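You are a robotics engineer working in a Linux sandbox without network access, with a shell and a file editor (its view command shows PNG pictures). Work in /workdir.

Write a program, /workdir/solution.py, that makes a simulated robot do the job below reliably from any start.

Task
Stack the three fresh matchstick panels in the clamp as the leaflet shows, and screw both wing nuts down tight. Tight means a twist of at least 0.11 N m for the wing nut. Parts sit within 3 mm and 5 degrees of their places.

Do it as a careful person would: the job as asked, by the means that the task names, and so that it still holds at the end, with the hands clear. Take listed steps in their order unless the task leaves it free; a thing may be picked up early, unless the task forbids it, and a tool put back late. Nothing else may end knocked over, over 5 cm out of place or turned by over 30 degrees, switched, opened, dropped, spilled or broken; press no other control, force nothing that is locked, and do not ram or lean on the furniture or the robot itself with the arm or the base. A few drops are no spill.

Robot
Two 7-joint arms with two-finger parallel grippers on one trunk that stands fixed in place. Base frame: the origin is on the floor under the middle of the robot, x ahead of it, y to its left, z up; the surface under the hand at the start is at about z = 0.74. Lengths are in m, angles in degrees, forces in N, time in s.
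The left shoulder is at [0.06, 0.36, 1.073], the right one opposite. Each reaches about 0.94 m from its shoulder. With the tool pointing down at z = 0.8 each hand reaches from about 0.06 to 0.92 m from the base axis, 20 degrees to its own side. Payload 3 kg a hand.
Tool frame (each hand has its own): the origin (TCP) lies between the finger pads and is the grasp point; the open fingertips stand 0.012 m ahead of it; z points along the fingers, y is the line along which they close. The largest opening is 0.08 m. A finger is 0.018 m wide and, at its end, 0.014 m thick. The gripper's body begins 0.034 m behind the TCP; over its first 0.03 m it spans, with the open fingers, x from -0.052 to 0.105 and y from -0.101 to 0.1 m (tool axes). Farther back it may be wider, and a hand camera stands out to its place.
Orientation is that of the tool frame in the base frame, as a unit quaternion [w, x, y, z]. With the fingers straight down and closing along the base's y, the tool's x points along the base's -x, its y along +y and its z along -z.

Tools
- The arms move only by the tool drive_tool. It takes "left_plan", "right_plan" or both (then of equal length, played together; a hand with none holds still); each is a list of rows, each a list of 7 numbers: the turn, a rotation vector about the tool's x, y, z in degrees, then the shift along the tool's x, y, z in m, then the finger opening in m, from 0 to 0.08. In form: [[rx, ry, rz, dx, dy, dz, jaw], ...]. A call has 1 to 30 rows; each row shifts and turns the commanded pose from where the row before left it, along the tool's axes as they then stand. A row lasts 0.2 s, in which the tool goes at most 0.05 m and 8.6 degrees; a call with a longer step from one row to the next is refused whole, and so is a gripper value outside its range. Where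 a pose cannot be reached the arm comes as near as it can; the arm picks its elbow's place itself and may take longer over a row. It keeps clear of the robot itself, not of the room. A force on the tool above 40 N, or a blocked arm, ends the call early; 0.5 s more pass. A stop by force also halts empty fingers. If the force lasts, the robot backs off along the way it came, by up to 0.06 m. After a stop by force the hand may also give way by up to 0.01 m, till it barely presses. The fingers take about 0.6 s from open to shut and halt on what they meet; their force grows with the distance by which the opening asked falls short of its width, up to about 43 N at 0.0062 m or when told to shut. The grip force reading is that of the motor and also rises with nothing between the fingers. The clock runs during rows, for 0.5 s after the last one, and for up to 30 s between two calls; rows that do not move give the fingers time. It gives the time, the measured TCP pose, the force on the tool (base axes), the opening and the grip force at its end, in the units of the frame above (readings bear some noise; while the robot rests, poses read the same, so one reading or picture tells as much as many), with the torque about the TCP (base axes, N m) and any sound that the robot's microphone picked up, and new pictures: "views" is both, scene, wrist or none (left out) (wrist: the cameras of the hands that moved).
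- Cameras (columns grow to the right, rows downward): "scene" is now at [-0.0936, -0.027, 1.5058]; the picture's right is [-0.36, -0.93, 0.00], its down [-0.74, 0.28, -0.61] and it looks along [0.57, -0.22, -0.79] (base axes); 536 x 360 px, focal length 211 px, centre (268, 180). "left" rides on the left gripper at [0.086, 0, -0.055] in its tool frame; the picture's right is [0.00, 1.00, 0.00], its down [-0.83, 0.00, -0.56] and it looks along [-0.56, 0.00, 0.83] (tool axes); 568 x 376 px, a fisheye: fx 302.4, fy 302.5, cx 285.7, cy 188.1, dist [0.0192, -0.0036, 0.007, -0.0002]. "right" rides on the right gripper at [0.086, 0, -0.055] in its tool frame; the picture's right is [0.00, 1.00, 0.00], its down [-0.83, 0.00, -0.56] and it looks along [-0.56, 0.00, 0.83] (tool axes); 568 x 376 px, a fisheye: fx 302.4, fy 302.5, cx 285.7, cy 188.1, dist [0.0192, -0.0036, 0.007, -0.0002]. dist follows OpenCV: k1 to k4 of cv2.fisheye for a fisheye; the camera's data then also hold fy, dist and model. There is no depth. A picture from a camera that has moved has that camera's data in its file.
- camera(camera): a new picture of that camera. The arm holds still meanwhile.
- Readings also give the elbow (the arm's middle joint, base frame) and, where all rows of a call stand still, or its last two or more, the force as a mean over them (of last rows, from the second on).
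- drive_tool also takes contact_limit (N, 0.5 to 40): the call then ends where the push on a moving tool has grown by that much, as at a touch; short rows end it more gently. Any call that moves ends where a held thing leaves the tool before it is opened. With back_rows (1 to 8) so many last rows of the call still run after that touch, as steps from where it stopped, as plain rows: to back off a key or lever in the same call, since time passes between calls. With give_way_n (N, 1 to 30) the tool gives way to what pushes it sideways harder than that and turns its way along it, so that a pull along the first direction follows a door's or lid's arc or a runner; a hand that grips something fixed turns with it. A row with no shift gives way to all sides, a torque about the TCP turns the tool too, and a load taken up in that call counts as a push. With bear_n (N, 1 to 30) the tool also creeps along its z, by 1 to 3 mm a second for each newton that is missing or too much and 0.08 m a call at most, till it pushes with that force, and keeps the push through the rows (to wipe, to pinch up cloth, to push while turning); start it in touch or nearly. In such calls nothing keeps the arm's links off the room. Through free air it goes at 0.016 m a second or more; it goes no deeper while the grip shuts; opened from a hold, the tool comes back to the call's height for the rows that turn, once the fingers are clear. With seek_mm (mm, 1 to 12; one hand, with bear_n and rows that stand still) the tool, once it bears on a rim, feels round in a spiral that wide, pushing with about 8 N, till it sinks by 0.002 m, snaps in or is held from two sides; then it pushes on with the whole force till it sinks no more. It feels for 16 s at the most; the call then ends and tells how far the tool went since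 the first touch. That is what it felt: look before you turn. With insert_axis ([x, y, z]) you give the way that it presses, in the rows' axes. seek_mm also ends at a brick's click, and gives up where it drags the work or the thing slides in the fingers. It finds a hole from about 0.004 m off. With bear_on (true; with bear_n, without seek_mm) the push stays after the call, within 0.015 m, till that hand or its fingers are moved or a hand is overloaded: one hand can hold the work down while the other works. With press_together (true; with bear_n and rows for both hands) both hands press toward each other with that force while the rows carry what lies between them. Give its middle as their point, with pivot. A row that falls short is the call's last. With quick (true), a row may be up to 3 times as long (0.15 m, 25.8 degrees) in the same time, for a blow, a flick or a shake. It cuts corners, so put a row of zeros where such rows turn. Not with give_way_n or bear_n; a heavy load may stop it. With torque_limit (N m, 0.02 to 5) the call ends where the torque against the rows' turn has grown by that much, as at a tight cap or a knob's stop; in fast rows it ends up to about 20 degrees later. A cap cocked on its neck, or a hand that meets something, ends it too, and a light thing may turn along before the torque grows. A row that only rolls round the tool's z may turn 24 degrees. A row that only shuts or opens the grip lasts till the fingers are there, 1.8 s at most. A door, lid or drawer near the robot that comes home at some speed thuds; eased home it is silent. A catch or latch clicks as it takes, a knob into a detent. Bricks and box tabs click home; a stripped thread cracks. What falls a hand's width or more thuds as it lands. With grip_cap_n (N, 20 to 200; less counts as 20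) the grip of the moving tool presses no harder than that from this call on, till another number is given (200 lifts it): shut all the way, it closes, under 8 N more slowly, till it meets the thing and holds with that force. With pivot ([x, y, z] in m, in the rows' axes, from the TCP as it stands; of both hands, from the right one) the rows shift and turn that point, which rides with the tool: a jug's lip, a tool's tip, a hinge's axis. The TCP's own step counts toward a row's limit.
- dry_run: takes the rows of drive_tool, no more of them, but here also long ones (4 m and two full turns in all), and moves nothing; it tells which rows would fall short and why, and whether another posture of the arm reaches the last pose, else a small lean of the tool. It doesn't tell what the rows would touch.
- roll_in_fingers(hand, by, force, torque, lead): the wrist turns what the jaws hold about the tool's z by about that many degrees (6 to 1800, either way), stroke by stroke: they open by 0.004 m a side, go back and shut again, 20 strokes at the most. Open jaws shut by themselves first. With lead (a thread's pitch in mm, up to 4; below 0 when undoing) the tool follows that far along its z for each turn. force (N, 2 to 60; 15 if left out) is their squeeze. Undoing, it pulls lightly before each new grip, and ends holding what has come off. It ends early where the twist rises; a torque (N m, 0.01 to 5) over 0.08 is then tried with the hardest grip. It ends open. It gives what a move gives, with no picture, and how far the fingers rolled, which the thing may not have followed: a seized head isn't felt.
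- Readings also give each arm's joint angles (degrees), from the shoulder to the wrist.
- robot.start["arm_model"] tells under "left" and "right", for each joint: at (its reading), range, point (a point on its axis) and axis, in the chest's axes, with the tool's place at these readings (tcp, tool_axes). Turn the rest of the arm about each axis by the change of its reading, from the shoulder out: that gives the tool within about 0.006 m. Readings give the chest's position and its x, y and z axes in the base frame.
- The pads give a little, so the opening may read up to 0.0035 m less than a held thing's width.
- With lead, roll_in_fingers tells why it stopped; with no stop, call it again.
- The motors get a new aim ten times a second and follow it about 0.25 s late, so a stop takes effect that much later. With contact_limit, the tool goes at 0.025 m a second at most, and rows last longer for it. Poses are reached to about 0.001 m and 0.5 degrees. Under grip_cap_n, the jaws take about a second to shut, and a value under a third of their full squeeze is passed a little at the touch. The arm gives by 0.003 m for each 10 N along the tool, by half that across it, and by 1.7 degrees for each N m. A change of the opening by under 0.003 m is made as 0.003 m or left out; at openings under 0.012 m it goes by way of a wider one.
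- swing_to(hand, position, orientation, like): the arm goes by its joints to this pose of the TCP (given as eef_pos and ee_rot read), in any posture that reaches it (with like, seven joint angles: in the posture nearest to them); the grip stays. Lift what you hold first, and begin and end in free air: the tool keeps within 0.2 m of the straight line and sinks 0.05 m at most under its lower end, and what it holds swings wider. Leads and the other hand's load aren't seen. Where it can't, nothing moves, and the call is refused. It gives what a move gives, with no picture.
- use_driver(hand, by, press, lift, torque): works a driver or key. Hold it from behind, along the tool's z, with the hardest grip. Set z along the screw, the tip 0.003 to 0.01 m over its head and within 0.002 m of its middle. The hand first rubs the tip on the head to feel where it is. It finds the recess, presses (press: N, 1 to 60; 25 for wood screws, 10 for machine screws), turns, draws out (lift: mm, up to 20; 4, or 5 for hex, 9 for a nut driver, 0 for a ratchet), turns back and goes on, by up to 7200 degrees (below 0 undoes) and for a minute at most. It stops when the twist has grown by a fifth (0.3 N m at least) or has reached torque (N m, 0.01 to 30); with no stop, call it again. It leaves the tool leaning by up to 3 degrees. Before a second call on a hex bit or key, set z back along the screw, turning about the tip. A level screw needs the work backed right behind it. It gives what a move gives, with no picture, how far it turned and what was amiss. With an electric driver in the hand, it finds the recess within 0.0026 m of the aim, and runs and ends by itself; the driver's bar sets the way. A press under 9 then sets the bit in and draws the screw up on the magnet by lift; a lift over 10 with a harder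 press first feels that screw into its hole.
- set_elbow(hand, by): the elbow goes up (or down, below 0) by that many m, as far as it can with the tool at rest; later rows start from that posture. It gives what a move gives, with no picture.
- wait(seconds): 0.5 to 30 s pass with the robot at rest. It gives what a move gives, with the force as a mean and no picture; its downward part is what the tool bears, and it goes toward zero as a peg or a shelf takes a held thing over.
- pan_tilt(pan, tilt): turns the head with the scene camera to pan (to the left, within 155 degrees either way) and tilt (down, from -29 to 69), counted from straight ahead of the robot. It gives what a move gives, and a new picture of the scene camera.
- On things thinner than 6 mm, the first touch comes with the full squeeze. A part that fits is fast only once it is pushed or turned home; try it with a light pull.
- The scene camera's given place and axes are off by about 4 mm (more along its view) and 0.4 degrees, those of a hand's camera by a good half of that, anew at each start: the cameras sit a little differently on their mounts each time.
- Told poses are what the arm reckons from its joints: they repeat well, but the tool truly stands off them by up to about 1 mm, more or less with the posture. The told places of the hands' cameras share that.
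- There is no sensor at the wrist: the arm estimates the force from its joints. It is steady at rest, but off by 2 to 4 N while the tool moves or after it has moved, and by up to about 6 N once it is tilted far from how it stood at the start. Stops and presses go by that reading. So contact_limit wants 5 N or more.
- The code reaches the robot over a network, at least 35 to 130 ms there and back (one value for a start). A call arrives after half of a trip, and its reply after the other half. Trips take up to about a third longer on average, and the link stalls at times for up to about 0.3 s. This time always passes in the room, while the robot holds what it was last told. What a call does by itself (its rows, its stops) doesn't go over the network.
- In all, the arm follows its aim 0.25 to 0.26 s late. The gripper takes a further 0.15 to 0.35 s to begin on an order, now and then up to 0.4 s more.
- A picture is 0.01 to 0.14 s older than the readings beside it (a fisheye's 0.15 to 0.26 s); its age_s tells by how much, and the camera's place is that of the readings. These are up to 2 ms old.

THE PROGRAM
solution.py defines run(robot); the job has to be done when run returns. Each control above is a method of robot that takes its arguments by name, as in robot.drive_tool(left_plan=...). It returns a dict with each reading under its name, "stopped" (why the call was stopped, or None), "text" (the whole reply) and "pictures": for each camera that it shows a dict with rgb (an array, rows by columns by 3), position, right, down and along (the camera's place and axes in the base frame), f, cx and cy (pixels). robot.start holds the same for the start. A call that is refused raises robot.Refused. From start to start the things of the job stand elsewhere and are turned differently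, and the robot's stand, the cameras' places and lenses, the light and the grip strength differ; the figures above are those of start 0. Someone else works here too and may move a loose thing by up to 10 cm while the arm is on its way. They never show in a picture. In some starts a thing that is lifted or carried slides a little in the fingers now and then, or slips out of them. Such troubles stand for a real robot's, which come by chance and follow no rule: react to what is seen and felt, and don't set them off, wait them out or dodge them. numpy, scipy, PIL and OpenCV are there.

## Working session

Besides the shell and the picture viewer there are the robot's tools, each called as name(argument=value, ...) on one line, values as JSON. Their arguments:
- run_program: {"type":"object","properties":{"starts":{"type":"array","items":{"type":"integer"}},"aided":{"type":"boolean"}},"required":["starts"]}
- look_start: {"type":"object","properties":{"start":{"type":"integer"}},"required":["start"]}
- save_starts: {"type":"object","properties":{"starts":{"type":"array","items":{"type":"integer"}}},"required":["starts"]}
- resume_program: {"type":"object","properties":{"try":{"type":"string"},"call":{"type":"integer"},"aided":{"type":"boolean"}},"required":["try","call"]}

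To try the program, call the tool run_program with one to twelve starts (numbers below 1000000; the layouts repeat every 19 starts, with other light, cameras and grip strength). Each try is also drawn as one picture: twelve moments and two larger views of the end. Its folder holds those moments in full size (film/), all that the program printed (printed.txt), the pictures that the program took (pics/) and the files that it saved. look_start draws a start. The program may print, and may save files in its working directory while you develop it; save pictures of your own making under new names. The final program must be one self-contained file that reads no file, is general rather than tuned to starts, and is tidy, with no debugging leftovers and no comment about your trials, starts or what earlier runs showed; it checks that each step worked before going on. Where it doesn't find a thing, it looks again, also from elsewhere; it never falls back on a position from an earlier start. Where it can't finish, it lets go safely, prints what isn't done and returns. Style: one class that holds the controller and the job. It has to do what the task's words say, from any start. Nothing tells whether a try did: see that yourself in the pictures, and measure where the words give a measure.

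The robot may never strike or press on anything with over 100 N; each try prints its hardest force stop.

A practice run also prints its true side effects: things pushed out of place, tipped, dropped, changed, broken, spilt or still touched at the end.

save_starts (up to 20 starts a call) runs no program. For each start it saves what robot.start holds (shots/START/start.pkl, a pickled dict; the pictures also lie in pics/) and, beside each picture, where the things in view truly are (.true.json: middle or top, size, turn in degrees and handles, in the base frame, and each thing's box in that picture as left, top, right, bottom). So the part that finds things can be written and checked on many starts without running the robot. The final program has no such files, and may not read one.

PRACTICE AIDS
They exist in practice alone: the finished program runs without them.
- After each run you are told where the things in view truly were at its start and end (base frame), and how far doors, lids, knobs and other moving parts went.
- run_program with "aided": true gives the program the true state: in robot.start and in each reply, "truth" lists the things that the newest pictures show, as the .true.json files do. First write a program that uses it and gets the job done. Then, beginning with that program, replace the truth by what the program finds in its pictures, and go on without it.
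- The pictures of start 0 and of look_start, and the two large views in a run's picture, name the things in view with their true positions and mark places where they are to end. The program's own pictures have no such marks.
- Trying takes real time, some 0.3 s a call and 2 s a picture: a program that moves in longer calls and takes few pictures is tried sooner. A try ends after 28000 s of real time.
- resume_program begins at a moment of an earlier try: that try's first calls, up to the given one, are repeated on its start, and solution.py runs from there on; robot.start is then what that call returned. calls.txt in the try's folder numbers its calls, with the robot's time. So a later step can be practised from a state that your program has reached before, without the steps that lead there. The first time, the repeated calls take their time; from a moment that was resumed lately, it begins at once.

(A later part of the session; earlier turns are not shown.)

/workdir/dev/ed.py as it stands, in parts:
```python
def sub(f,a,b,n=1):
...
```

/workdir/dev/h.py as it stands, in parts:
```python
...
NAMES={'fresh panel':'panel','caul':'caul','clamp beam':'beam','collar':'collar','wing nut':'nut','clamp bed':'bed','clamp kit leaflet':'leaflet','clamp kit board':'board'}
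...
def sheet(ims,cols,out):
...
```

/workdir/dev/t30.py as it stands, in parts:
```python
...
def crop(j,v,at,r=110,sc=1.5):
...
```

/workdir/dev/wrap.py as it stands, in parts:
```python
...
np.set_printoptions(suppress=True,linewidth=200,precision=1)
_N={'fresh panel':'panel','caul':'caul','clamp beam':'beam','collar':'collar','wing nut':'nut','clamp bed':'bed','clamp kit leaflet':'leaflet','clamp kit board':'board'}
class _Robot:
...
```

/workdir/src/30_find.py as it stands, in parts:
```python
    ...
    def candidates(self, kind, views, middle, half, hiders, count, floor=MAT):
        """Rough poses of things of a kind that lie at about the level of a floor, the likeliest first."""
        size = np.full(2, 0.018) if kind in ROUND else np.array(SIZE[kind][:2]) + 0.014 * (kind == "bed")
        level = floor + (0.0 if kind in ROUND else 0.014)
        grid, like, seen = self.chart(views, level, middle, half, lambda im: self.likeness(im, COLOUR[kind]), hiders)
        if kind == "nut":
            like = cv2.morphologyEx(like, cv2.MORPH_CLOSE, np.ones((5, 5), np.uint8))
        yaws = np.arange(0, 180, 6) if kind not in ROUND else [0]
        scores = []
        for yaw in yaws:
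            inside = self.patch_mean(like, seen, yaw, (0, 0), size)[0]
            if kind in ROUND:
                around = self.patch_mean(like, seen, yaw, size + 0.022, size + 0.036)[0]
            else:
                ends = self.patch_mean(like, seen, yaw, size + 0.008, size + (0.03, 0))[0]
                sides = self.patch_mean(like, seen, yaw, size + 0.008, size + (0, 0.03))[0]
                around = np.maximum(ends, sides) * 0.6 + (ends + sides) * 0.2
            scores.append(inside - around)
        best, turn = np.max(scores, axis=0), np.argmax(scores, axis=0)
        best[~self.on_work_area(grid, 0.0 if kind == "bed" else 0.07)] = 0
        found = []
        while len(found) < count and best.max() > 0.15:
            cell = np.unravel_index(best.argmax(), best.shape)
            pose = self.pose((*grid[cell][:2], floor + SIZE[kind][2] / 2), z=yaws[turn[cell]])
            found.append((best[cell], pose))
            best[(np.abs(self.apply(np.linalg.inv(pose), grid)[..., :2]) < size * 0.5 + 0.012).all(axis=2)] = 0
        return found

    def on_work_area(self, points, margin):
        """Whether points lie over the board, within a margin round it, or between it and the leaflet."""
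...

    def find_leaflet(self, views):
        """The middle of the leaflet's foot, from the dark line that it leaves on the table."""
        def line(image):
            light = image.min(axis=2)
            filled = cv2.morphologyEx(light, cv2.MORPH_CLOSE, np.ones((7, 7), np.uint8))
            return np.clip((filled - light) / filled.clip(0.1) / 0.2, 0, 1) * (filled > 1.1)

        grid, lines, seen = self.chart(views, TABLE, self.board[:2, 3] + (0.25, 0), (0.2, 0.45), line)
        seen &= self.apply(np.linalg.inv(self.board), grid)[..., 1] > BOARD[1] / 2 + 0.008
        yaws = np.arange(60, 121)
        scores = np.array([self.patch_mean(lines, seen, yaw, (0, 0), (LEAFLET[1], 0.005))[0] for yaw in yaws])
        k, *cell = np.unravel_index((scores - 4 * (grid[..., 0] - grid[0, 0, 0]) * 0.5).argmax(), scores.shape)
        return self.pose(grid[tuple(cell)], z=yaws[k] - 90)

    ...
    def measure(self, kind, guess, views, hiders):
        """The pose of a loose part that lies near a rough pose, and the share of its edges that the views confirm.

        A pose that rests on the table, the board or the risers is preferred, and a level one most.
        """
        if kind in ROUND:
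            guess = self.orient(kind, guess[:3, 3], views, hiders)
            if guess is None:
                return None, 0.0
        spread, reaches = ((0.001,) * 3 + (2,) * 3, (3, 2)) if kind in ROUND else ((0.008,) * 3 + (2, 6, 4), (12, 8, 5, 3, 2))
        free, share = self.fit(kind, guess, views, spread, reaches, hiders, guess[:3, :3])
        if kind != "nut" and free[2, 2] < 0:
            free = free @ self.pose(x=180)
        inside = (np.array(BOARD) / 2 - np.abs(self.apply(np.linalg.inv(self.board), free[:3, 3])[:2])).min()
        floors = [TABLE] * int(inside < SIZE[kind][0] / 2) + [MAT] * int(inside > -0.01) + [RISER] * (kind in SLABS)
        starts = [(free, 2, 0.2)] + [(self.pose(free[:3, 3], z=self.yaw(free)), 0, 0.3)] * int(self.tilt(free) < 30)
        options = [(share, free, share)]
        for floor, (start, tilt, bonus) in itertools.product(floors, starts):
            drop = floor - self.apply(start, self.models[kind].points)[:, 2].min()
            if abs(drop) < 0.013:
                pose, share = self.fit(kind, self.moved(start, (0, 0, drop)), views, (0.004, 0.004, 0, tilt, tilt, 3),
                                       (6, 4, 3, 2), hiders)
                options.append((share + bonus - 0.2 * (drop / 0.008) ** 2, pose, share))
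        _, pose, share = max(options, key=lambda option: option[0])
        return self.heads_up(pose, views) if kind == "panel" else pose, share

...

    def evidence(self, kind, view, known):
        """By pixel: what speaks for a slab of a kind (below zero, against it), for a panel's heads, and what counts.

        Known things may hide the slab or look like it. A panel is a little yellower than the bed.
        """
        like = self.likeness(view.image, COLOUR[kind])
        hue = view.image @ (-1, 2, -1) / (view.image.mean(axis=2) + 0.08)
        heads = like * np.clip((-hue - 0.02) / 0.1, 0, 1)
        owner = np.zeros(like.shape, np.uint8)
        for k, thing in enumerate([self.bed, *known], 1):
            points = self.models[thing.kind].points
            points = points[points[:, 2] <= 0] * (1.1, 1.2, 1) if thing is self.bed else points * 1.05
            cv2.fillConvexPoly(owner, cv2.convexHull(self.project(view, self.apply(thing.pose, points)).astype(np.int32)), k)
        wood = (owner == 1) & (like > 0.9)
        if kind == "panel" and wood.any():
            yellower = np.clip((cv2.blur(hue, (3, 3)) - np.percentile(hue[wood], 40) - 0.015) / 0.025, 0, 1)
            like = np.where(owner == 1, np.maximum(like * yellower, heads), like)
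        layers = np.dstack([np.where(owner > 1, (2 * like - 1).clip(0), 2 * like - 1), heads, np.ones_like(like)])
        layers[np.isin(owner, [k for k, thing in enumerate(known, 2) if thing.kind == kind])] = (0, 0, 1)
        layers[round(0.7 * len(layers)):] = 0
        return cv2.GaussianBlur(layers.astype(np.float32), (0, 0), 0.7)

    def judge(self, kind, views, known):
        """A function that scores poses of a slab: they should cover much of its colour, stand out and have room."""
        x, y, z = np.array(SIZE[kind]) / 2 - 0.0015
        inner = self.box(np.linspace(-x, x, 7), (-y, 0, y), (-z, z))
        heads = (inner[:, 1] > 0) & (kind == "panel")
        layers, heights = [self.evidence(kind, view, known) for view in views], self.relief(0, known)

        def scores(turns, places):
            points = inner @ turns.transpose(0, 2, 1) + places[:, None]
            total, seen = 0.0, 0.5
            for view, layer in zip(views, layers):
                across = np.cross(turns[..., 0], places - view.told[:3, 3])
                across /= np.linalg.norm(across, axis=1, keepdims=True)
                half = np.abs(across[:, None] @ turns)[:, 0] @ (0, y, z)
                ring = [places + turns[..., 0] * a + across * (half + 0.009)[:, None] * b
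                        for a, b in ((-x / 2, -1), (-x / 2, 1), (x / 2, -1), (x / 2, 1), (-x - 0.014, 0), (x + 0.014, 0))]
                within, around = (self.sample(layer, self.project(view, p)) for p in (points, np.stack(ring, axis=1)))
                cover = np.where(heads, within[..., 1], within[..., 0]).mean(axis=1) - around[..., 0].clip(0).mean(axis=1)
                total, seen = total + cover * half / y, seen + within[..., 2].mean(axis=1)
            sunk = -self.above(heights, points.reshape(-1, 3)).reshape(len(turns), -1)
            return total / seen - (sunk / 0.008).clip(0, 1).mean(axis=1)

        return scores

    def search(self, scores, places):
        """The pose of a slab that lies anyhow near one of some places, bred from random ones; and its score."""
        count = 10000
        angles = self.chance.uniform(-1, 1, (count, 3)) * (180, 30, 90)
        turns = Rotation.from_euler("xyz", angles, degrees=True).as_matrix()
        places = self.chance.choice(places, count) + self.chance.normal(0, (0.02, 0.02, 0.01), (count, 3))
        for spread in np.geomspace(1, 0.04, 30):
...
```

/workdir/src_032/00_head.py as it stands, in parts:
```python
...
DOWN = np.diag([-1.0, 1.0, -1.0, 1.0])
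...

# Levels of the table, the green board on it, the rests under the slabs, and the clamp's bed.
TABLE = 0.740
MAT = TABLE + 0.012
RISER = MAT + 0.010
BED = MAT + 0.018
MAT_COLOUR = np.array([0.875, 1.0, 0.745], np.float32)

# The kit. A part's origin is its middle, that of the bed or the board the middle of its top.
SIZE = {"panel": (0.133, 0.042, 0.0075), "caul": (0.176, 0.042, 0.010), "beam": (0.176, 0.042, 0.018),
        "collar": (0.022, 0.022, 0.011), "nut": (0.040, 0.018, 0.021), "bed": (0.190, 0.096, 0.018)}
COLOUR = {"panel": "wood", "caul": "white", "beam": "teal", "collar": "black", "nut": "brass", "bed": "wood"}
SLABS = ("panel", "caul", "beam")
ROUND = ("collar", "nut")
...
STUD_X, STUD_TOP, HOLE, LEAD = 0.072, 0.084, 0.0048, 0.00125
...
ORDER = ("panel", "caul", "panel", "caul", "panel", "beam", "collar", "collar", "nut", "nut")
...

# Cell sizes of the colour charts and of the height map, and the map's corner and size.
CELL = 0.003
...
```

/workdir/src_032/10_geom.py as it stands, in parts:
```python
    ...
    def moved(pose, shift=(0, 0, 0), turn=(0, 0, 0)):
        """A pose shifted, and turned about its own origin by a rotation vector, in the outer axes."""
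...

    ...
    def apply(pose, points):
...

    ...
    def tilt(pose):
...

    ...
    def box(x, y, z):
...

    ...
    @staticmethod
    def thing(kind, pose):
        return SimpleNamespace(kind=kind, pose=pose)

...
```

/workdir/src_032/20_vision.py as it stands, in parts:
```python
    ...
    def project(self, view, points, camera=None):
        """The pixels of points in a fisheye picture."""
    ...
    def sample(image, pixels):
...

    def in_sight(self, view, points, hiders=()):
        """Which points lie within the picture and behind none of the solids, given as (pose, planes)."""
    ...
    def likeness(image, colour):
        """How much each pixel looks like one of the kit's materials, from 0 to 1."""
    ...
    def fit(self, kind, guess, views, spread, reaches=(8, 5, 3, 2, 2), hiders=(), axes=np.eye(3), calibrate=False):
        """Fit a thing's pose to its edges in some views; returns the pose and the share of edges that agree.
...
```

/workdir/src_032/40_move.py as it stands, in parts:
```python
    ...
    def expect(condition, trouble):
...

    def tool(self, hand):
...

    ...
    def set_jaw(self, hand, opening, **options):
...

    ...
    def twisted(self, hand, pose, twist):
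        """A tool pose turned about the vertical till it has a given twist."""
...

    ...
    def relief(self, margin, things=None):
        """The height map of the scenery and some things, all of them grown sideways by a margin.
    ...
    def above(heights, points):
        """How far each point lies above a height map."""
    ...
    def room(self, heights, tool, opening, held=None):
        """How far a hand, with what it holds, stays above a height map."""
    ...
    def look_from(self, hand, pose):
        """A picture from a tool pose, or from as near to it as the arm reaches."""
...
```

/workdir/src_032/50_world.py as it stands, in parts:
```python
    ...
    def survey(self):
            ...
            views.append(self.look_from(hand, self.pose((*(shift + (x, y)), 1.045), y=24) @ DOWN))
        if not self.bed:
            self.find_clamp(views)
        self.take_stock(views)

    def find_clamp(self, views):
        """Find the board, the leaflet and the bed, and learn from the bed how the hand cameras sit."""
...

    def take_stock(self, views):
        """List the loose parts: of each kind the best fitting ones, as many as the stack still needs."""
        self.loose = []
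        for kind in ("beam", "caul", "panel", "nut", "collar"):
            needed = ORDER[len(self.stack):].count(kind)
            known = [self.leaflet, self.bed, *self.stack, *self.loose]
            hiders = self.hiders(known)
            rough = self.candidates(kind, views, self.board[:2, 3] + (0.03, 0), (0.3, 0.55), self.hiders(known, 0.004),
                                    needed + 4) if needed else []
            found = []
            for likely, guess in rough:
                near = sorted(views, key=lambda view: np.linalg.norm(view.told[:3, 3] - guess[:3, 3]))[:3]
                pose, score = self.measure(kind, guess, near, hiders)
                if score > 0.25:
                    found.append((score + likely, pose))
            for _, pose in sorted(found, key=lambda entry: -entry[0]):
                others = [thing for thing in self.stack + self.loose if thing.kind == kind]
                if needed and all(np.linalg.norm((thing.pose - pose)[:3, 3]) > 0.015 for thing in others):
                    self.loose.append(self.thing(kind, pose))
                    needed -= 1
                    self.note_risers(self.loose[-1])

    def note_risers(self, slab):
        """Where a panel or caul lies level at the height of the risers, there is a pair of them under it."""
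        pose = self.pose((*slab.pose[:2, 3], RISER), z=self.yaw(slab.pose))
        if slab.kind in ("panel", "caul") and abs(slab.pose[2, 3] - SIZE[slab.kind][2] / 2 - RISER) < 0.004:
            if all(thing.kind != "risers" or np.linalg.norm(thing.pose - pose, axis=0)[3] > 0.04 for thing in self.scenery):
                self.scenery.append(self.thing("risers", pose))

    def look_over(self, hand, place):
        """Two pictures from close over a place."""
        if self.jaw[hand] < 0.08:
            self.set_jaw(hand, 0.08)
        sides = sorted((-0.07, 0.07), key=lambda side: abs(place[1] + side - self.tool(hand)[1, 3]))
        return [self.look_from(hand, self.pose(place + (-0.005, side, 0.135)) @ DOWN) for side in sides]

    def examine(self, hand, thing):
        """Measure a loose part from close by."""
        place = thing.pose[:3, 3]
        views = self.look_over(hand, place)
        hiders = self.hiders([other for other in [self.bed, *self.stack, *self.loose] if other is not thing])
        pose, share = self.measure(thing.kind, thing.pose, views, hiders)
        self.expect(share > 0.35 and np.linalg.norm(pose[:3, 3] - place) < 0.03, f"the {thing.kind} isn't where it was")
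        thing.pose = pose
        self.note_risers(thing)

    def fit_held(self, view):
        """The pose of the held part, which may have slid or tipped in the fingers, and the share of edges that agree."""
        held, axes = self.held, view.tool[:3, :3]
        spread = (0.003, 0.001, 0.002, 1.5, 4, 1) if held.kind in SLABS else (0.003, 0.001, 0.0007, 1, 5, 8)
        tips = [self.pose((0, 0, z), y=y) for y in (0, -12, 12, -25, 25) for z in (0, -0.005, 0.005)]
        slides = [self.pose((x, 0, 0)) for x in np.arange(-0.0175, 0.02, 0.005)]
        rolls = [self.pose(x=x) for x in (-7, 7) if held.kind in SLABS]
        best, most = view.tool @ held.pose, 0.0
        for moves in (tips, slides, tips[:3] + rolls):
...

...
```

View /workdir/dev/a.png

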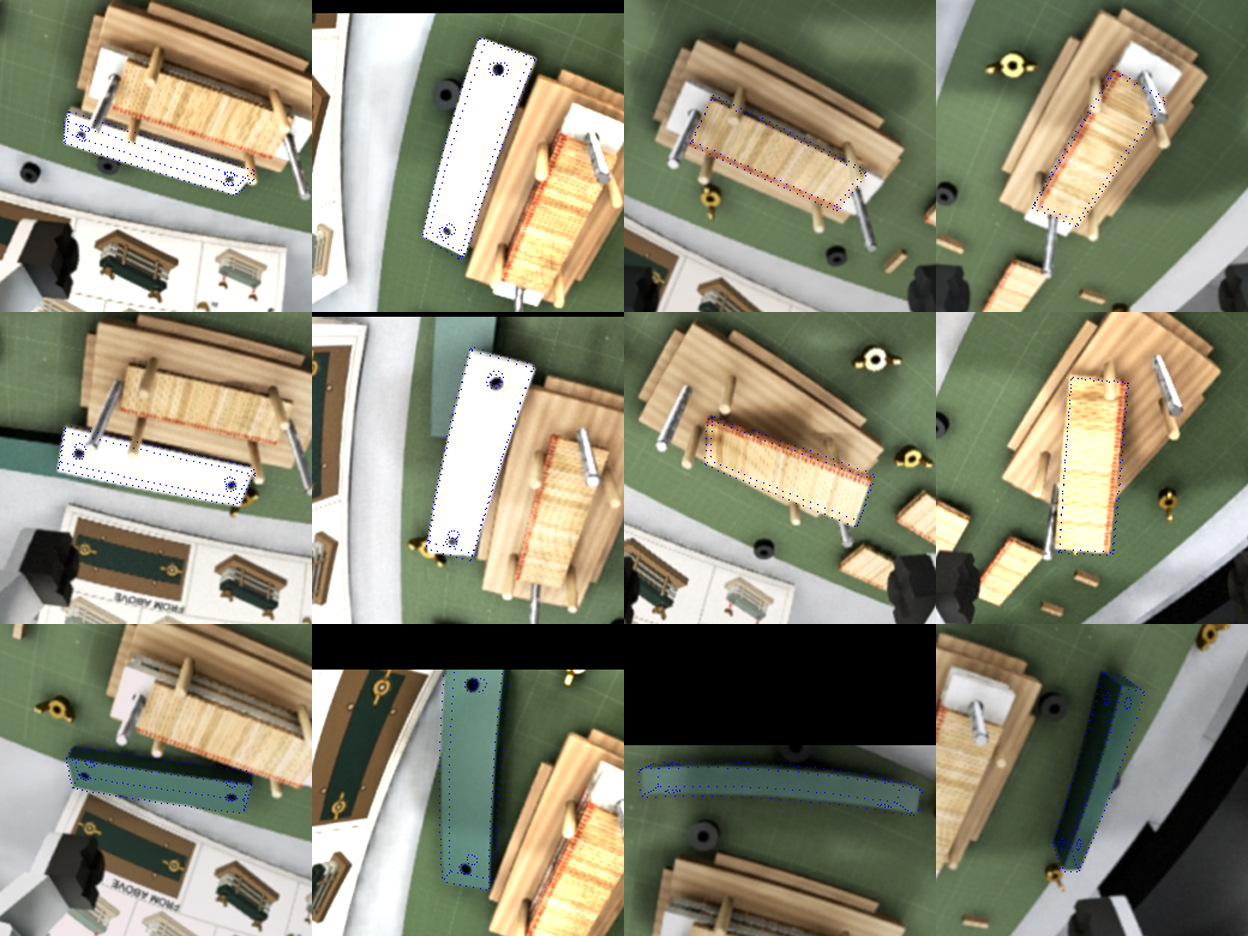

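```bash
cd /workdir && python3 - <<'EOF'
import sys; sys.path.insert(0,'dev')
from ed import sub
def between(f,a,b,new):
    s=open(f).read(); i=s.index(a); k=s.index(b,i+1) if b else len(s); open(f,'w').write(s[:i]+new+s[k:])
sub('src/10_geom.py','''    def thing(kind, pose):
        return SimpleNamespace(kind=kind, pose=pose)''','''    def thing(kind, pose, askew=False):
        """A thing on the table. A slab is askew if it leans on something or stands on its edge."""
        return SimpleNamespace(kind=kind, pose=pose, askew=askew)''')
sub('src/30_find.py','self.relief(0, known)\n','self.relief(0, self.stack)\n')
sub('src/30_find.py','level = floor + (0.0 if kind in ROUND else 0.014)','level = floor + (0.005 * (floor > MAT) if kind in ROUND else 0.014)')
sub('src/30_find.py','''        floors = [TABLE] * int(inside < SIZE[kind][0] / 2) + [MAT] * int(inside > -0.01) + [RISER] * (kind in SLABS)
''','''        floors = [TABLE] * int(inside < SIZE[kind][0] / 2) + [MAT] * int(inside > -0.01) + [RISER] * (kind in SLABS)
        floors += [BED, BEAM_TOP] * (kind in ROUND and self.over_bed(free))
''')
sub('src/30_find.py','A pose that rests on the table, the board or the risers is preferred, and a level one most.','A pose that rests on something flat is preferred, and a level one most.')
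sub('src/30_find.py','''    def find_leaflet(''','''    def over_bed(self, pose):
        return bool((np.abs(self.apply(np.linalg.inv(self.bed.pose), pose[:3, 3])[:2]) < (0.1, 0.053)).all())

    def find_leaflet(''')
sub('src/00_head.py','''BED = MAT + 0.018
''','''BED = MAT + 0.018
BEAM_TOP = BED + 0.0605
''')
sub('src/00_head.py',"the rests under the slabs, and the clamp's bed.","the rests under the slabs, the clamp's bed and its beam.")
between('src/30_find.py','    def search(',None,'''    def search(self, kind, places, views, known):
        """The pose of a slab that lies anyhow near one of some places, bred from random ones; and its score."""
        scores, count = self.judge(kind, views, known), 20000
        turns = Rotation.from_euler("xyz", self.chance.uniform(-1, 1, (count, 3)) * (180, 30, 180), True).as_matrix()
        places = self.chance.choice(places, count) + self.chance.normal(0, (0.02, 0.02, 0.01), (count, 3))
        for spread in np.geomspace(1, 0.04, 30):
            marks = scores(turns, places)
            best = np.argsort(-marks)[:round(15 + 185 * spread)].repeat(10)
            noise = self.chance.normal(0, spread, (len(best), 6)) * (self.chance.random((len(best), 6)) < 0.6)
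            noise[::10] = 0
            places = places[best] + (turns[best] @ (noise[:, :3, None] * [[0.02], [0.01], [0.01]]))[..., 0]
            turns = turns[best] @ Rotation.from_rotvec(noise[:, 3:] * (0.5, 0.2, 0.2)).as_matrix()
        pose = self.pose(places[0])
        pose[:3, :3] = turns[0]
        fits = [self.fit(kind, self.moved(pose @ self.pose(x=roll), (0, 0, rise)), self.nearest(views, pose, 5),
                         (0.003,) * 3 + (4, 3, 3), (5, 3, 2, 2), self.hiders([self.bed, *self.stack]), turns[0])
                for roll in (0, -15, 15) for rise in (0, -0.004)]
        pose = max(fits, key=lambda fit: fit[1] + self.score(scores, fit[0]))[0]
        return pose if pose[2, 2] > 0 else pose @ self.pose(y=180), marks.max()

    @staticmethod
    def score(scores, pose):
        return scores(pose[None, :3, :3], pose[None, :3, 3])[0]

    def nearest(self, views, pose, count):
        """The nearest ones of the views in which a place isn't hidden by the stack."""
        views = sorted(views, key=lambda view: (not self.in_sight(view, pose[None, :3, 3], self.hiders(self.stack))[0],
                                                np.linalg.norm((view.told - pose)[:3, 3])))
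        return views[:count]

''')
sub('src/50_world.py','''        if not self.bed:
            self.find_clamp(views)
        self.take_stock(views)
''','''        if self.bed:
            over = self.pose((*self.bed.pose[:2, 3], 0.97)) @ DOWN
            views += [self.look_from("right", self.twisted("right", over, twist) @ self.pose((0.06, 0, 0)))
                      for twist in (-130, -70, 0, 70, 130)]
        else:
            self.find_clamp(views)
        self.take_stock(views)
''')
between('src/50_world.py','    def take_stock(','    def note_risers(','''    def take_stock(self, views):
        """List the loose parts: of each kind the best fitting ones, as many as the stack still needs."""
        self.loose = []
        for kind in ("beam", "caul", "panel", "nut", "collar"):
            needed = ORDER[len(self.stack):].count(kind)
            poses = self.sightings(kind, views, needed + 4) if needed else []
            for pose in poses:
                others = [thing for thing in self.stack + self.loose if thing.kind == kind]
                if needed and all(np.linalg.norm((thing.pose - pose)[:3, 3]) > 0.015 for thing in others):
                    if kind in ROUND or self.lies_flat(kind, pose, views):
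                        self.loose.append(self.thing(kind, pose))
                        self.note_risers(self.loose[-1])
                        needed -= 1
            places = self.apply(self.bed.pose, self.box(*[np.linspace(-0.1, 0.1, 4)] * 2, (0, 0.05)))
            places = np.vstack([places, *[[pose[:3, 3]] * 3 for pose in poses]])
            for _ in range(needed * (kind in SLABS)):
                pose, score = self.search(kind, places, views, self.stack + self.loose)
                if score > 0.2:
                    self.loose.append(self.thing(kind, pose, askew=True))

    def sightings(self, kind, views, count):
        """Poses at which a part of a kind may lie, the likeliest first. A small one may have fallen on the clamp."""
        known = [self.leaflet, self.bed, *self.stack, *self.loose]
        hiders = self.hiders(known, 0.004)
        rough = self.candidates(kind, views, self.board[:2, 3] + (0.03, 0), (0.3, 0.55), hiders, count)
        for floor in (BED, BEAM_TOP, BED + STUD_TOP) if kind in ROUND and self.surveys > 1 else ():
            found = self.candidates(kind, views, self.bed.pose[:2, 3], (0.13, 0.13), hiders, 3, floor)
            rough += [(likely, guess) for likely, guess in found if self.over_bed(guess)]
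        found = []
        for likely, guess in rough:
            pose, share = self.measure(kind, guess, self.nearest(views, guess, 3), self.hiders(known))
            if share > 0.25 or kind in SLABS:
                found.append((share + likely, pose))
        return [pose for _, pose in sorted(found, key=lambda entry: -entry[0])]

    def lies_flat(self, kind, pose, views):
        """Whether the views bear out that a slab lies level at a pose, and no higher than on the risers."""
        return (self.tilt(pose) < 3 and pose[2, 3] < RISER + SIZE[kind][2] / 2 + 0.003
                and self.score(self.judge(kind, views, self.stack + self.loose), pose) > 0.45)

''')
between('src/50_world.py','    def look_over(','    def fit_held(','''    def look_over(self, hand, place):
        """Two pictures from close over a place; steeper ones if it lies behind the stack."""
        if self.jaw[hand] < 0.08:
            self.set_jaw(hand, 0.08)
        x, y, z = self.apply(np.linalg.inv(self.bed.pose), place)
        ahead, lean = (0.06, 24) if abs(x) < 0.11 and 0.02 < y < 0.09 and z < 0.04 and self.stack else (-0.005, 0)
        sides = sorted((-0.07, 0.07), key=lambda side: abs(place[1] + side - self.tool(hand)[1, 3]))
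        return [self.look_from(hand, self.pose(place + (ahead, side, 0.135), y=lean) @ DOWN) for side in sides]

    def examine(self, hand, thing):
        """Measure a loose part from close by."""
        place, kind = thing.pose[:3, 3], thing.kind
        views = self.look_over(hand, place)
        others = [other for other in self.stack + self.loose if other is not thing]
        if thing.askew:
            pose, _ = self.fit(kind, thing.pose, views, (0.001,) * 3 + (1,) * 3, (4, 2, 2), self.hiders(others))
            there = self.score(self.judge(kind, views, others), pose) > 0.1
        else:
            pose, share = self.measure(kind, thing.pose, views, self.hiders([self.bed, *others]))
            there = share > 0.35 and np.linalg.norm(pose[:3, 3] - place) < 0.03
        self.expect(there, f"the {kind} isn't where it was")
        thing.pose = pose
        self.note_risers(thing)

''')
sub('src/50_world.py','''        if slab.kind in ("panel", "caul") and abs(slab.pose[2, 3] - SIZE[slab.kind][2] / 2 - RISER) < 0.004:
            if all(thing.kind != "risers" or np.linalg.norm(thing.pose - pose, axis=0)[3] > 0.04 for thing in self.scenery):
                self.scenery.append(self.thing("risers", pose))''','''        raised = abs(slab.pose[2, 3] - SIZE[slab.kind][2] / 2 - RISER) < 0.004 and not slab.askew
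        known = [thing.pose for thing in self.scenery if thing.kind == "risers"]
        if slab.kind in ("panel", "caul") and raised and all(np.linalg.norm((at - pose)[:3, 3]) > 0.04 for at in known):
            self.scenery.append(self.thing("risers", pose))''')
EOF
cd dev; cat > t35.py <<'EOF'
from t30 import *
# take_stock on stored surveys: t35.py RUN:N0:N1 ...
for a in sys.argv[1:]:
    r,x,y=a.split(':'); j,V=views(r,int(x),int(y)); U=V if len(V)!=13 else V[:6]+[V[k] for k in (6,7,9,11,12)]; j.surveys=2
    j.stack=[t for t in j.stack if t.pose[1,3]<0.5]
    T={}
    for v in V:
        for t in v.truth:
            if NAMES.get(t['name']) in ORDER: T[(t['name'],*np.round(t['centre'],2))]=t
    LOG=[]; s0=j.score; se=j.search
    def score(sc,p): r=s0(sc,p); LOG.append('%.2f'%r); return r
    def search(kind,*a):
        j.score=s0; r=se(kind,*a); j.score=score; LOG.append('S %s %.2f'%(kind,r[1])); return r
    j.score=score; j.search=search; t0=time.time(); j.take_stock(U); out=[]
    for t in j.loose:
        q=min([x for x in T.values() if NAMES[x['name']]==t.kind],key=lambda x:np.linalg.norm(t.pose[:3,3]-x['centre']))
        d=(t.pose[:3,3]-q['centre'])*1e3; out.append('%s%s %.0f/%.0f'%(t.kind[:3],'*'*t.askew,np.hypot(*d[:2]),d[2])+(' t%.0f/%s'%(j.tilt(t.pose),q['tilt']) if j.tilt(t.pose)>1 or q['tilt'] not in(0,180) else ''))
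    print(a,len(j.stack)+len(j.loose),', '.join(out),'|',' '.join(LOG),'%.0fs'%(time.time()-t0),flush=True)
EOF
(OMP_NUM_THREADS=1 python3 t35.py 033_start0:169:201 033_start2:103:134 033_start4:72:105 033_start8:49:78 033_start9:223:252 033_start11:192:224 > a.txt 2>&1 & OMP_NUM_THREADS=1 python3 t35.py 033_start10:243:275 033_start10:292:323 033_start3:77:107 033_start7:150:183 032_start13:121:141 032_start13:177:195 > b.txt 2>&1; wait); cat a.txt b.txt
```

```text
033_start0:169:201 9 cau* 1/5 t24/12, pan 1/-0, nut 0/0 t125/125, nut 1/0, col 1/0, col 1/0 | 0.07 -0.86 -0.58 -0.81 -0.67 S beam 0.18 0.12 -0.84 -0.98 S caul 0.72 0.84 34s
033_start2:103:134 10 bea 1/0, cau 1/0, pan 2/-0, pan* 0/-1, nut 1/0, nut 1/0, col 2/0, col 2/0 | 0.71 0.53 0.78 -0.12 -0.69 -1.20 -1.10 -1.24 S panel 0.73 37s
033_start4:72:105 10 bea* 7/19 t45/0, cau 1/0, cau* 0/-0 t20/19, pan 1/-0, pan 1/-0, nut 0/0, nut 164/-5 t116/0, col 1/0, col 1/0 | 0.14 -0.32 -0.70 -0.88 -1.17 S beam 0.24 0.64 -0.65 -0.90 -0.63 -0.78 S caul 0.77 0.78 0.85 40s
033_start8:49:78 10 bea 1/0, cau 0/0, cau 1/0, pan 1/-0, pan 1/-0, pan* 516/-47 t60/151, nut 1/0, nut 1/0, col 1/0, col 1/0 | 0.67 0.55 0.55 0.73 0.73 -1.08 -0.14 -0.09 -0.10 -0.96 S panel 0.51 35s
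033_start9:223:252 10 bea 1/-3 t0/6, nut 0/0, nut 1/0, col 0/0, col 1/0 | 0.63 27s
033_start11:192:224 10 bea* 1/-1 t89/90, nut 0/0, nut 2/0, col 1/0, col 2/0 | -0.06 -0.51 -0.37 -0.43 -0.88 S beam 0.43 29s
033_start10:243:275 10 nut 1/0, nut 0/0, col 0/0, col 1/0 |  29s
033_start10:292:323 10 nut 0/0, nut 1/0, col 1/0, col 1/0 |  34s
033_start3:77:107 10 bea* 1/-1, cau 1/0, cau 1/0, pan 1/-0, pan 1/-0, pan 1/-0, nut 1/0, nut 0/0, col 1/0, col 0/0 | 0.32 -0.46 -0.25 -0.88 S beam 0.34 0.59 0.62 0.80 0.76 0.76 33s
033_start7:150:183 10 bea* 0/-0 t1/0, cau 0/0, pan 0/-0, nut 0/0, nut 1/0, col 1/0, col 0/0 | 0.24 -0.55 -0.64 -0.58 -0.57 S beam 0.30 0.56 0.81 33s
032_start13:121:141 10 bea* 7/10 t35/0, cau 2/0, pan 0/-0, nut 0/0, nut 1/0, col 1/0, col 0/0 | 0.35 -0.39 -0.74 -0.61 -0.60 S beam 0.48 0.58 0.80 26s
032_start13:177:195 10 bea* 1/-1, pan* 0/-1 t13/12, nut 0/0, nut 1/0, col 0/0, col 1/0 | 0.35 -0.37 -0.38 -0.47 -0.42 S beam 0.49 -0.75 -0.17 -0.61 S panel 0.63 26s
```

```bash
cd /workdir/dev && cat > t36.py <<'EOF'
from t30 import *
ims=[]
for a in sys.argv[1:]:
    r,x,y=a.split(':'); j,V=views(r,int(x),int(y))
    T=[t for v in V for t in v.truth if t['name']=='clamp beam'][0]
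    for v in (V[3],V[4]):
        ims.append(crop(j,v,T['centre'],100,1.5)); E=j.evidence('beam',v,j.stack); v.image=np.repeat(E[...,:1]+1,3,2)*1.15; ims.append(crop(j,v,T['centre'],100,1.5))
sheet(ims,4,'/workdir/dev/a.png')
EOF
OMP_NUM_THREADS=1 python3 t36.py 033_start0:169:201 033_start7:150:183 032_start13:121:141
```

```text
(no output)
```

View /workdir/dev/a.png

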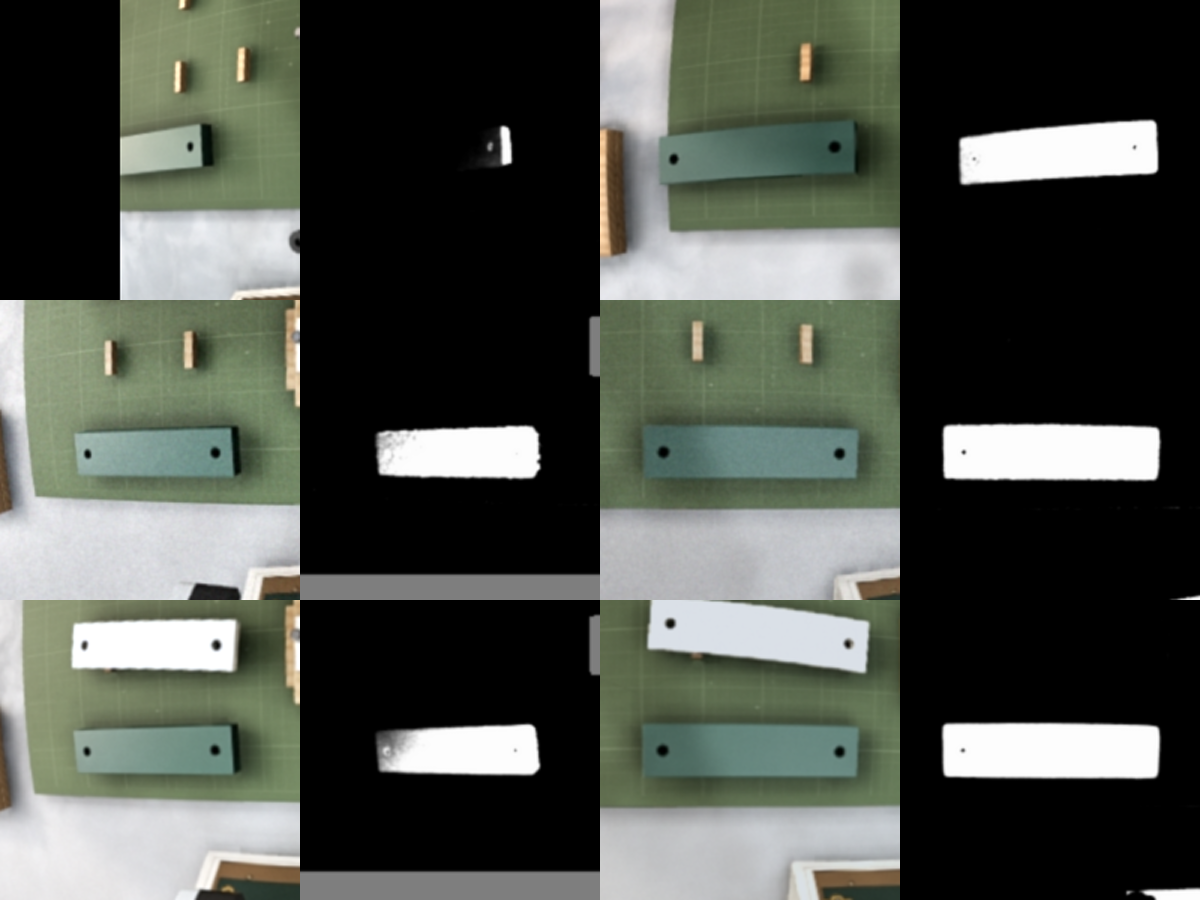

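```bash
cd /workdir && python3 - <<'EOF'
import sys; sys.path.insert(0,'dev')
from ed import sub
def between(f,a,b,new):
    s=open(f).read(); i=s.index(a); k=s.index(b,i+1) if b else len(s); open(f,'w').write(s[:i]+new+s[k:])
between('src/30_find.py','    def evidence(','    def nearest(','''    def evidence(self, kind, view, known):
        """By pixel: what speaks for a slab of a kind (below zero, against it), for a panel's heads, and what counts.

        Known things may hide the slab or look like it. A panel is a little yellower than the bed.
        """
        like = self.likeness(view.image, COLOUR[kind])
        hue = view.image @ (-1, 2, -1) / (view.image.mean(axis=2) + 0.08)
        heads = like * np.clip((-hue - 0.02) / 0.1, 0, 1)
        owner = np.zeros(like.shape, np.uint8)
        for k, thing in enumerate([self.bed, *known], 1):
            points = self.models[thing.kind].points
            points = points[points[:, 2] <= 0] * (1.1, 1.2, 1) if thing is self.bed else points * 1.05
            pixels = self.project(view, self.apply(thing.pose, points))
            cv2.fillConvexPoly(owner, cv2.convexHull(pixels.astype(np.int32)), k)
        wood = (owner == 1) & (like > 0.9)
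        if kind == "panel" and wood.any():
            yellower = np.clip((cv2.blur(hue, (3, 3)) - np.percentile(hue[wood], 40) - 0.015) / 0.025, 0, 1)
            like = np.where(owner == 1, np.maximum(like * yellower, heads), like)
        layers = np.dstack([np.where(owner > 1, like, 1.5 * like - 0.5), heads, np.ones_like(like)])
        layers[np.isin(owner, [k for k, thing in enumerate(known, 2) if thing.kind == kind])] = (0, 0, 1)
        layers[round(FINGER_ROW * len(layers)):] = 0
        return cv2.GaussianBlur(layers.astype(np.float32), (0, 0), 0.7)

    def judge(self, kind, views, known):
        """A function that scores poses of a slab: they should cover much of its colour, stand out and have room."""
        x, y, z = np.array(SIZE[kind]) / 2 - 0.0015
        inner = self.box(np.linspace(-x, x, 7), (-y, 0, y), (-z, z))
        outer = np.array([(-x / 2, -1), (-x / 2, 1), (x / 2, -1), (x / 2, 1), (-x - 0.014, 0), (x + 0.014, 0)])
        heads = (inner[:, 1] > 0) & (kind == "panel")
        layers, heights = [self.evidence(kind, view, known) for view in views], self.relief(0, self.stack)

        def scores(poses):
            turns, places = poses[:, :3, :3], poses[:, :3, 3]
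            points = inner @ turns.transpose(0, 2, 1) + places[:, None]
            total, seen = 0.0, 0.2
            for view, layer in zip(views, layers):
                away = places - view.told[:3, 3]
                across = np.cross(turns[..., 0], away)
                across /= np.linalg.norm(across, axis=1, keepdims=True)
                half = np.abs(across[:, None] @ turns)[:, 0] @ (0, y, z)
                ring = outer @ np.stack([turns[..., 0], across * (half[:, None] + 0.009)], axis=1) + places[:, None]
                within, around = (self.sample(layer, self.project(view, at)) for at in (points, ring))
                cover = np.where(heads, within[..., 1], within[..., 0]).mean(axis=1)
                weight = (0.3 / np.linalg.norm(away, axis=1)) ** 4
                total += weight * (cover - around[..., 0].clip(0).mean(axis=1)) * half / y
                seen += weight * within[..., 2].mean(axis=1)
            sunk = -self.above(heights, points.reshape(-1, 3)).reshape(len(poses), -1)
            return total / seen - (sunk / 0.008).clip(0, 1).mean(axis=1)

        return scores

    def breed(self, scores, place):
        """The pose near a place that scores best, bred from random ones."""
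        poses = np.tile(self.pose(place), (4000, 1, 1))
        poses[:, :3, 3] += self.chance.normal(0, (0.025, 0.025, 0.015), (len(poses), 3))
        angles = self.chance.uniform(-1, 1, (len(poses), 3)) * (180, 35, 180)
        poses[:, :3, :3] = Rotation.from_euler("xyz", angles, degrees=True).as_matrix()
        for spread in np.geomspace(1, 0.04, 28):
            poses = poses[np.argsort(-scores(poses))[:round(10 + 100 * spread)].repeat(10)]
            noise = self.chance.normal(0, spread, (len(poses), 6)) * (self.chance.random((len(poses), 6)) < 0.6)
            noise[::10] = 0
            steps = np.tile(np.eye(4), (len(poses), 1, 1))
            steps[:, :3, 3] = noise[:, :3] * (0.02, 0.01, 0.01)
            steps[:, :3, :3] = Rotation.from_rotvec(noise[:, 3:] * (0.5, 0.2, 0.2)).as_matrix()
            poses = poses @ steps
        return poses[0]

    def search(self, kind, places, views, known):
        """The pose of a slab that lies anyhow near one of some places; None if there is none."""
        scores = self.judge(kind, views, known)
        poses = np.array([self.breed(scores, place) for place in places])
        marks = scores(poses) * self.on_work_area(poses[:, :3, 3], 0.05)
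        if marks.max() < 0.2:
            return None
        pose = poses[marks.argmax()]
        fits = [self.fit(kind, self.moved(pose @ self.pose(x=roll), (0, 0, rise)), self.nearest(views, pose, 5),
                         (0.003,) * 3 + (4, 3, 3), (5, 3, 2, 2), self.hiders([self.bed, *self.stack]), pose[:3, :3])
                for roll in (0, -15, 15, -35, 35) for rise in (0, -0.005)]
        pose = max(fits, key=lambda fit: fit[1] + scores(fit[0][None])[0])[0]
        return pose if pose[2, 2] > 0 else pose @ self.pose(y=180)

''')
sub('src/00_head.py','''# Cell sizes''','''# The share of a hand camera's picture that lies above the fingers.
FINGER_ROW = 0.7

# Cell sizes''')
between('src/50_world.py','            places = self.apply(self.bed.pose, self.box(*[np','    def sightings(','''            places = [*self.apply(self.bed.pose, self.box([0], (-0.08, -0.04, 0, 0.04, 0.08), [0.025])),
                      *[pose[:3, 3] for pose in poses]]
            for _ in range(needed * (kind in SLABS)):
                pose = self.search(kind, places, views, self.stack + self.loose)
                self.loose += [] if pose is None else [self.thing(kind, pose, askew=True)]

''')
sub('src/50_world.py','self.score(self.judge(kind, views, self.stack + self.loose), pose) > 0.45)','self.judge(kind, views, self.stack + self.loose)(pose[None])[0] > 0.3)')
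sub('src/50_world.py','self.score(self.judge(kind, views, others), pose) > 0.1','self.judge(kind, views, others)(pose[None])[0] > 0.1')
EOF
cd dev; python3 - <<'EOF'
s=open('t35.py').read()
a=s.index("    LOG=[]"); b=s.index("t0=time.time()")
s=s[:a]+'''    LOG=[]; br=j.breed; lf=j.lies_flat; m0=j.measure
    def breed(sc,p): r=br(sc,p); LOG.append('b%.0f'%(100*sc(r[None])[0]*j.on_work_area(r[:3,3],0.05))); return r
    def flat(kind,p,v):
        x=j.judge(kind,v,j.stack+j.loose)(p[None])[0]
        if x>0.05: LOG.append('%s%.0f'%(kind[0].upper(),100*x))
        return lf(kind,p,v)
    def meas(kind,g,*a):
        r=m0(kind,g,*a)
        if kind in ROUND and r[1]>0.3 and min(np.linalg.norm(r[0][:3,3]-x['centre']) for x in T.values() if NAMES[x['name']]==kind)>0.008: LOG.append('F%s%.0f%s'%(kind[0],r[1]*100,'B'*j.over_bed(r[0])))
        return r
    j.breed=breed; j.lies_flat=flat; j.measure=meas; '''+s[b:]
open('t35.py','w').write(s)
EOF
(OMP_NUM_THREADS=1 python3 t35.py 033_start0:169:201 033_start2:103:134 033_start4:72:105 033_start8:49:78 033_start9:223:252 033_start11:192:224 > a.txt 2>&1 & OMP_NUM_THREADS=1 python3 t35.py 033_start10:243:275 033_start10:292:323 033_start3:77:107 033_start7:150:183 032_start13:121:141 032_start13:177:195 > b.txt 2>&1; wait); cat a.txt b.txt
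```

```text
033_start0:169:201 10 bea 1/0, cau* 0/-0 t12/12, pan 1/-0, nut 0/0 t125/125, nut 1/0, col 1/0, col 1/0 | B36 C78 C14 b35 b21 b80 b80 b80 b80 b27 b35 b80 b80 P83 Fn37 Fn43 Fn30 Fc55 Fc53 Fc47 37s
033_start2:103:134 10 bea 1/0, cau 1/0, pan 2/-0, pan* 1/-1 t1/0, nut 1/0, nut 1/0, col 2/0, col 2/0 | B81 C65 P80 b74 b74 b74 b74 b74 b4 b22 b74 b74 b74 b74 Fn34 Fn32 Fc63 Fc53 Fc31 Fc60B 38s
033_start4:72:105 10 bea 1/0, cau 1/0, cau* 0/-0 t20/19, pan 1/-0, pan 1/-0, nut 0/0, nut 164/-5 t116/0, col 1/0, col 1/0 | B43 C69 C82 C11 b30 b86 b86 b86 b86 b24 b86 b32 b28 b86 b86 P79 P82 Fn35 Fn41 Fc55 Fc48 Fc45 43s
033_start8:49:78 10 bea 1/0, cau 0/0, cau 1/0, pan 1/-0, pan 1/-0, pan* 1/-1 t29/151, nut 1/0, nut 1/0, col 1/0, col 1/0 | B79 C67 C67 P74 P75 b69 b69 b69 b69 b69 b4 b1 b69 b27 b4 b2 b69 Fn31 Fn31 Fc55 Fc46 Fc53 Fc59 38s
033_start9:223:252 10 bea 1/-3 t0/6, nut 0/0, nut 1/0, col 0/0, col 1/0 | B85 Fn37 Fn37 Fc34 Fc62 26s
033_start11:192:224 10 bea* 3/-2 t85/90, nut 0/0, nut 2/0, col 1/0, col 2/0 | B17 b48 b48 b48 b-4 b-4 b47 b47 b48 b48 b47 Fc37 Fc34 32s
033_start10:243:275 10 nut 1/0, nut 0/0, col 0/0, col 1/0 | Fn34 Fn31 Fn43B Fc44 Fc48 Fc44 Fc58 Fc50 Fc30B 29s
033_start10:292:323 10 nut 0/0, nut 1/0, col 1/0, col 1/0 | Fc52 Fc47 Fc59 Fc52 Fc39 Fc36 27s
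033_start3:77:107 10 bea 1/0, cau 1/0, cau 1/0, pan 1/-0, pan 1/-0, pan 1/-0, nut 1/0, nut 0/0, col 1/0, col 0/0 | B48 C66 C69 P78 P77 P78 Fc57 Fc44 Fc45 Fc45 28s
033_start7:150:183 10 bea 0/0, cau 0/0, pan 0/-0, nut 0/0, nut 1/0, col 1/0, col 0/0 | B42 C68 P81 Fn32 Fn33 Fn34B Fn39 Fc44 Fc43 Fc43 Fc55 30s
032_start13:121:141 10 bea 1/0, cau 2/0, pan 0/-0, nut 0/0, nut 1/0, col 1/0, col 0/0 | B61 C68 P76 Fn42 Fc58 Fc59 Fc49 26s
032_start13:177:195 10 bea 1/0, pan* 0/-1 t13/12, nut 0/0, nut 1/0, col 0/0, col 1/0 | B54 P58 b68 b68 b68 b27 b0 b68 b0 b68 b0 b68 Fn32 Fn35 Fc30 Fc40 Fc46 30s
```

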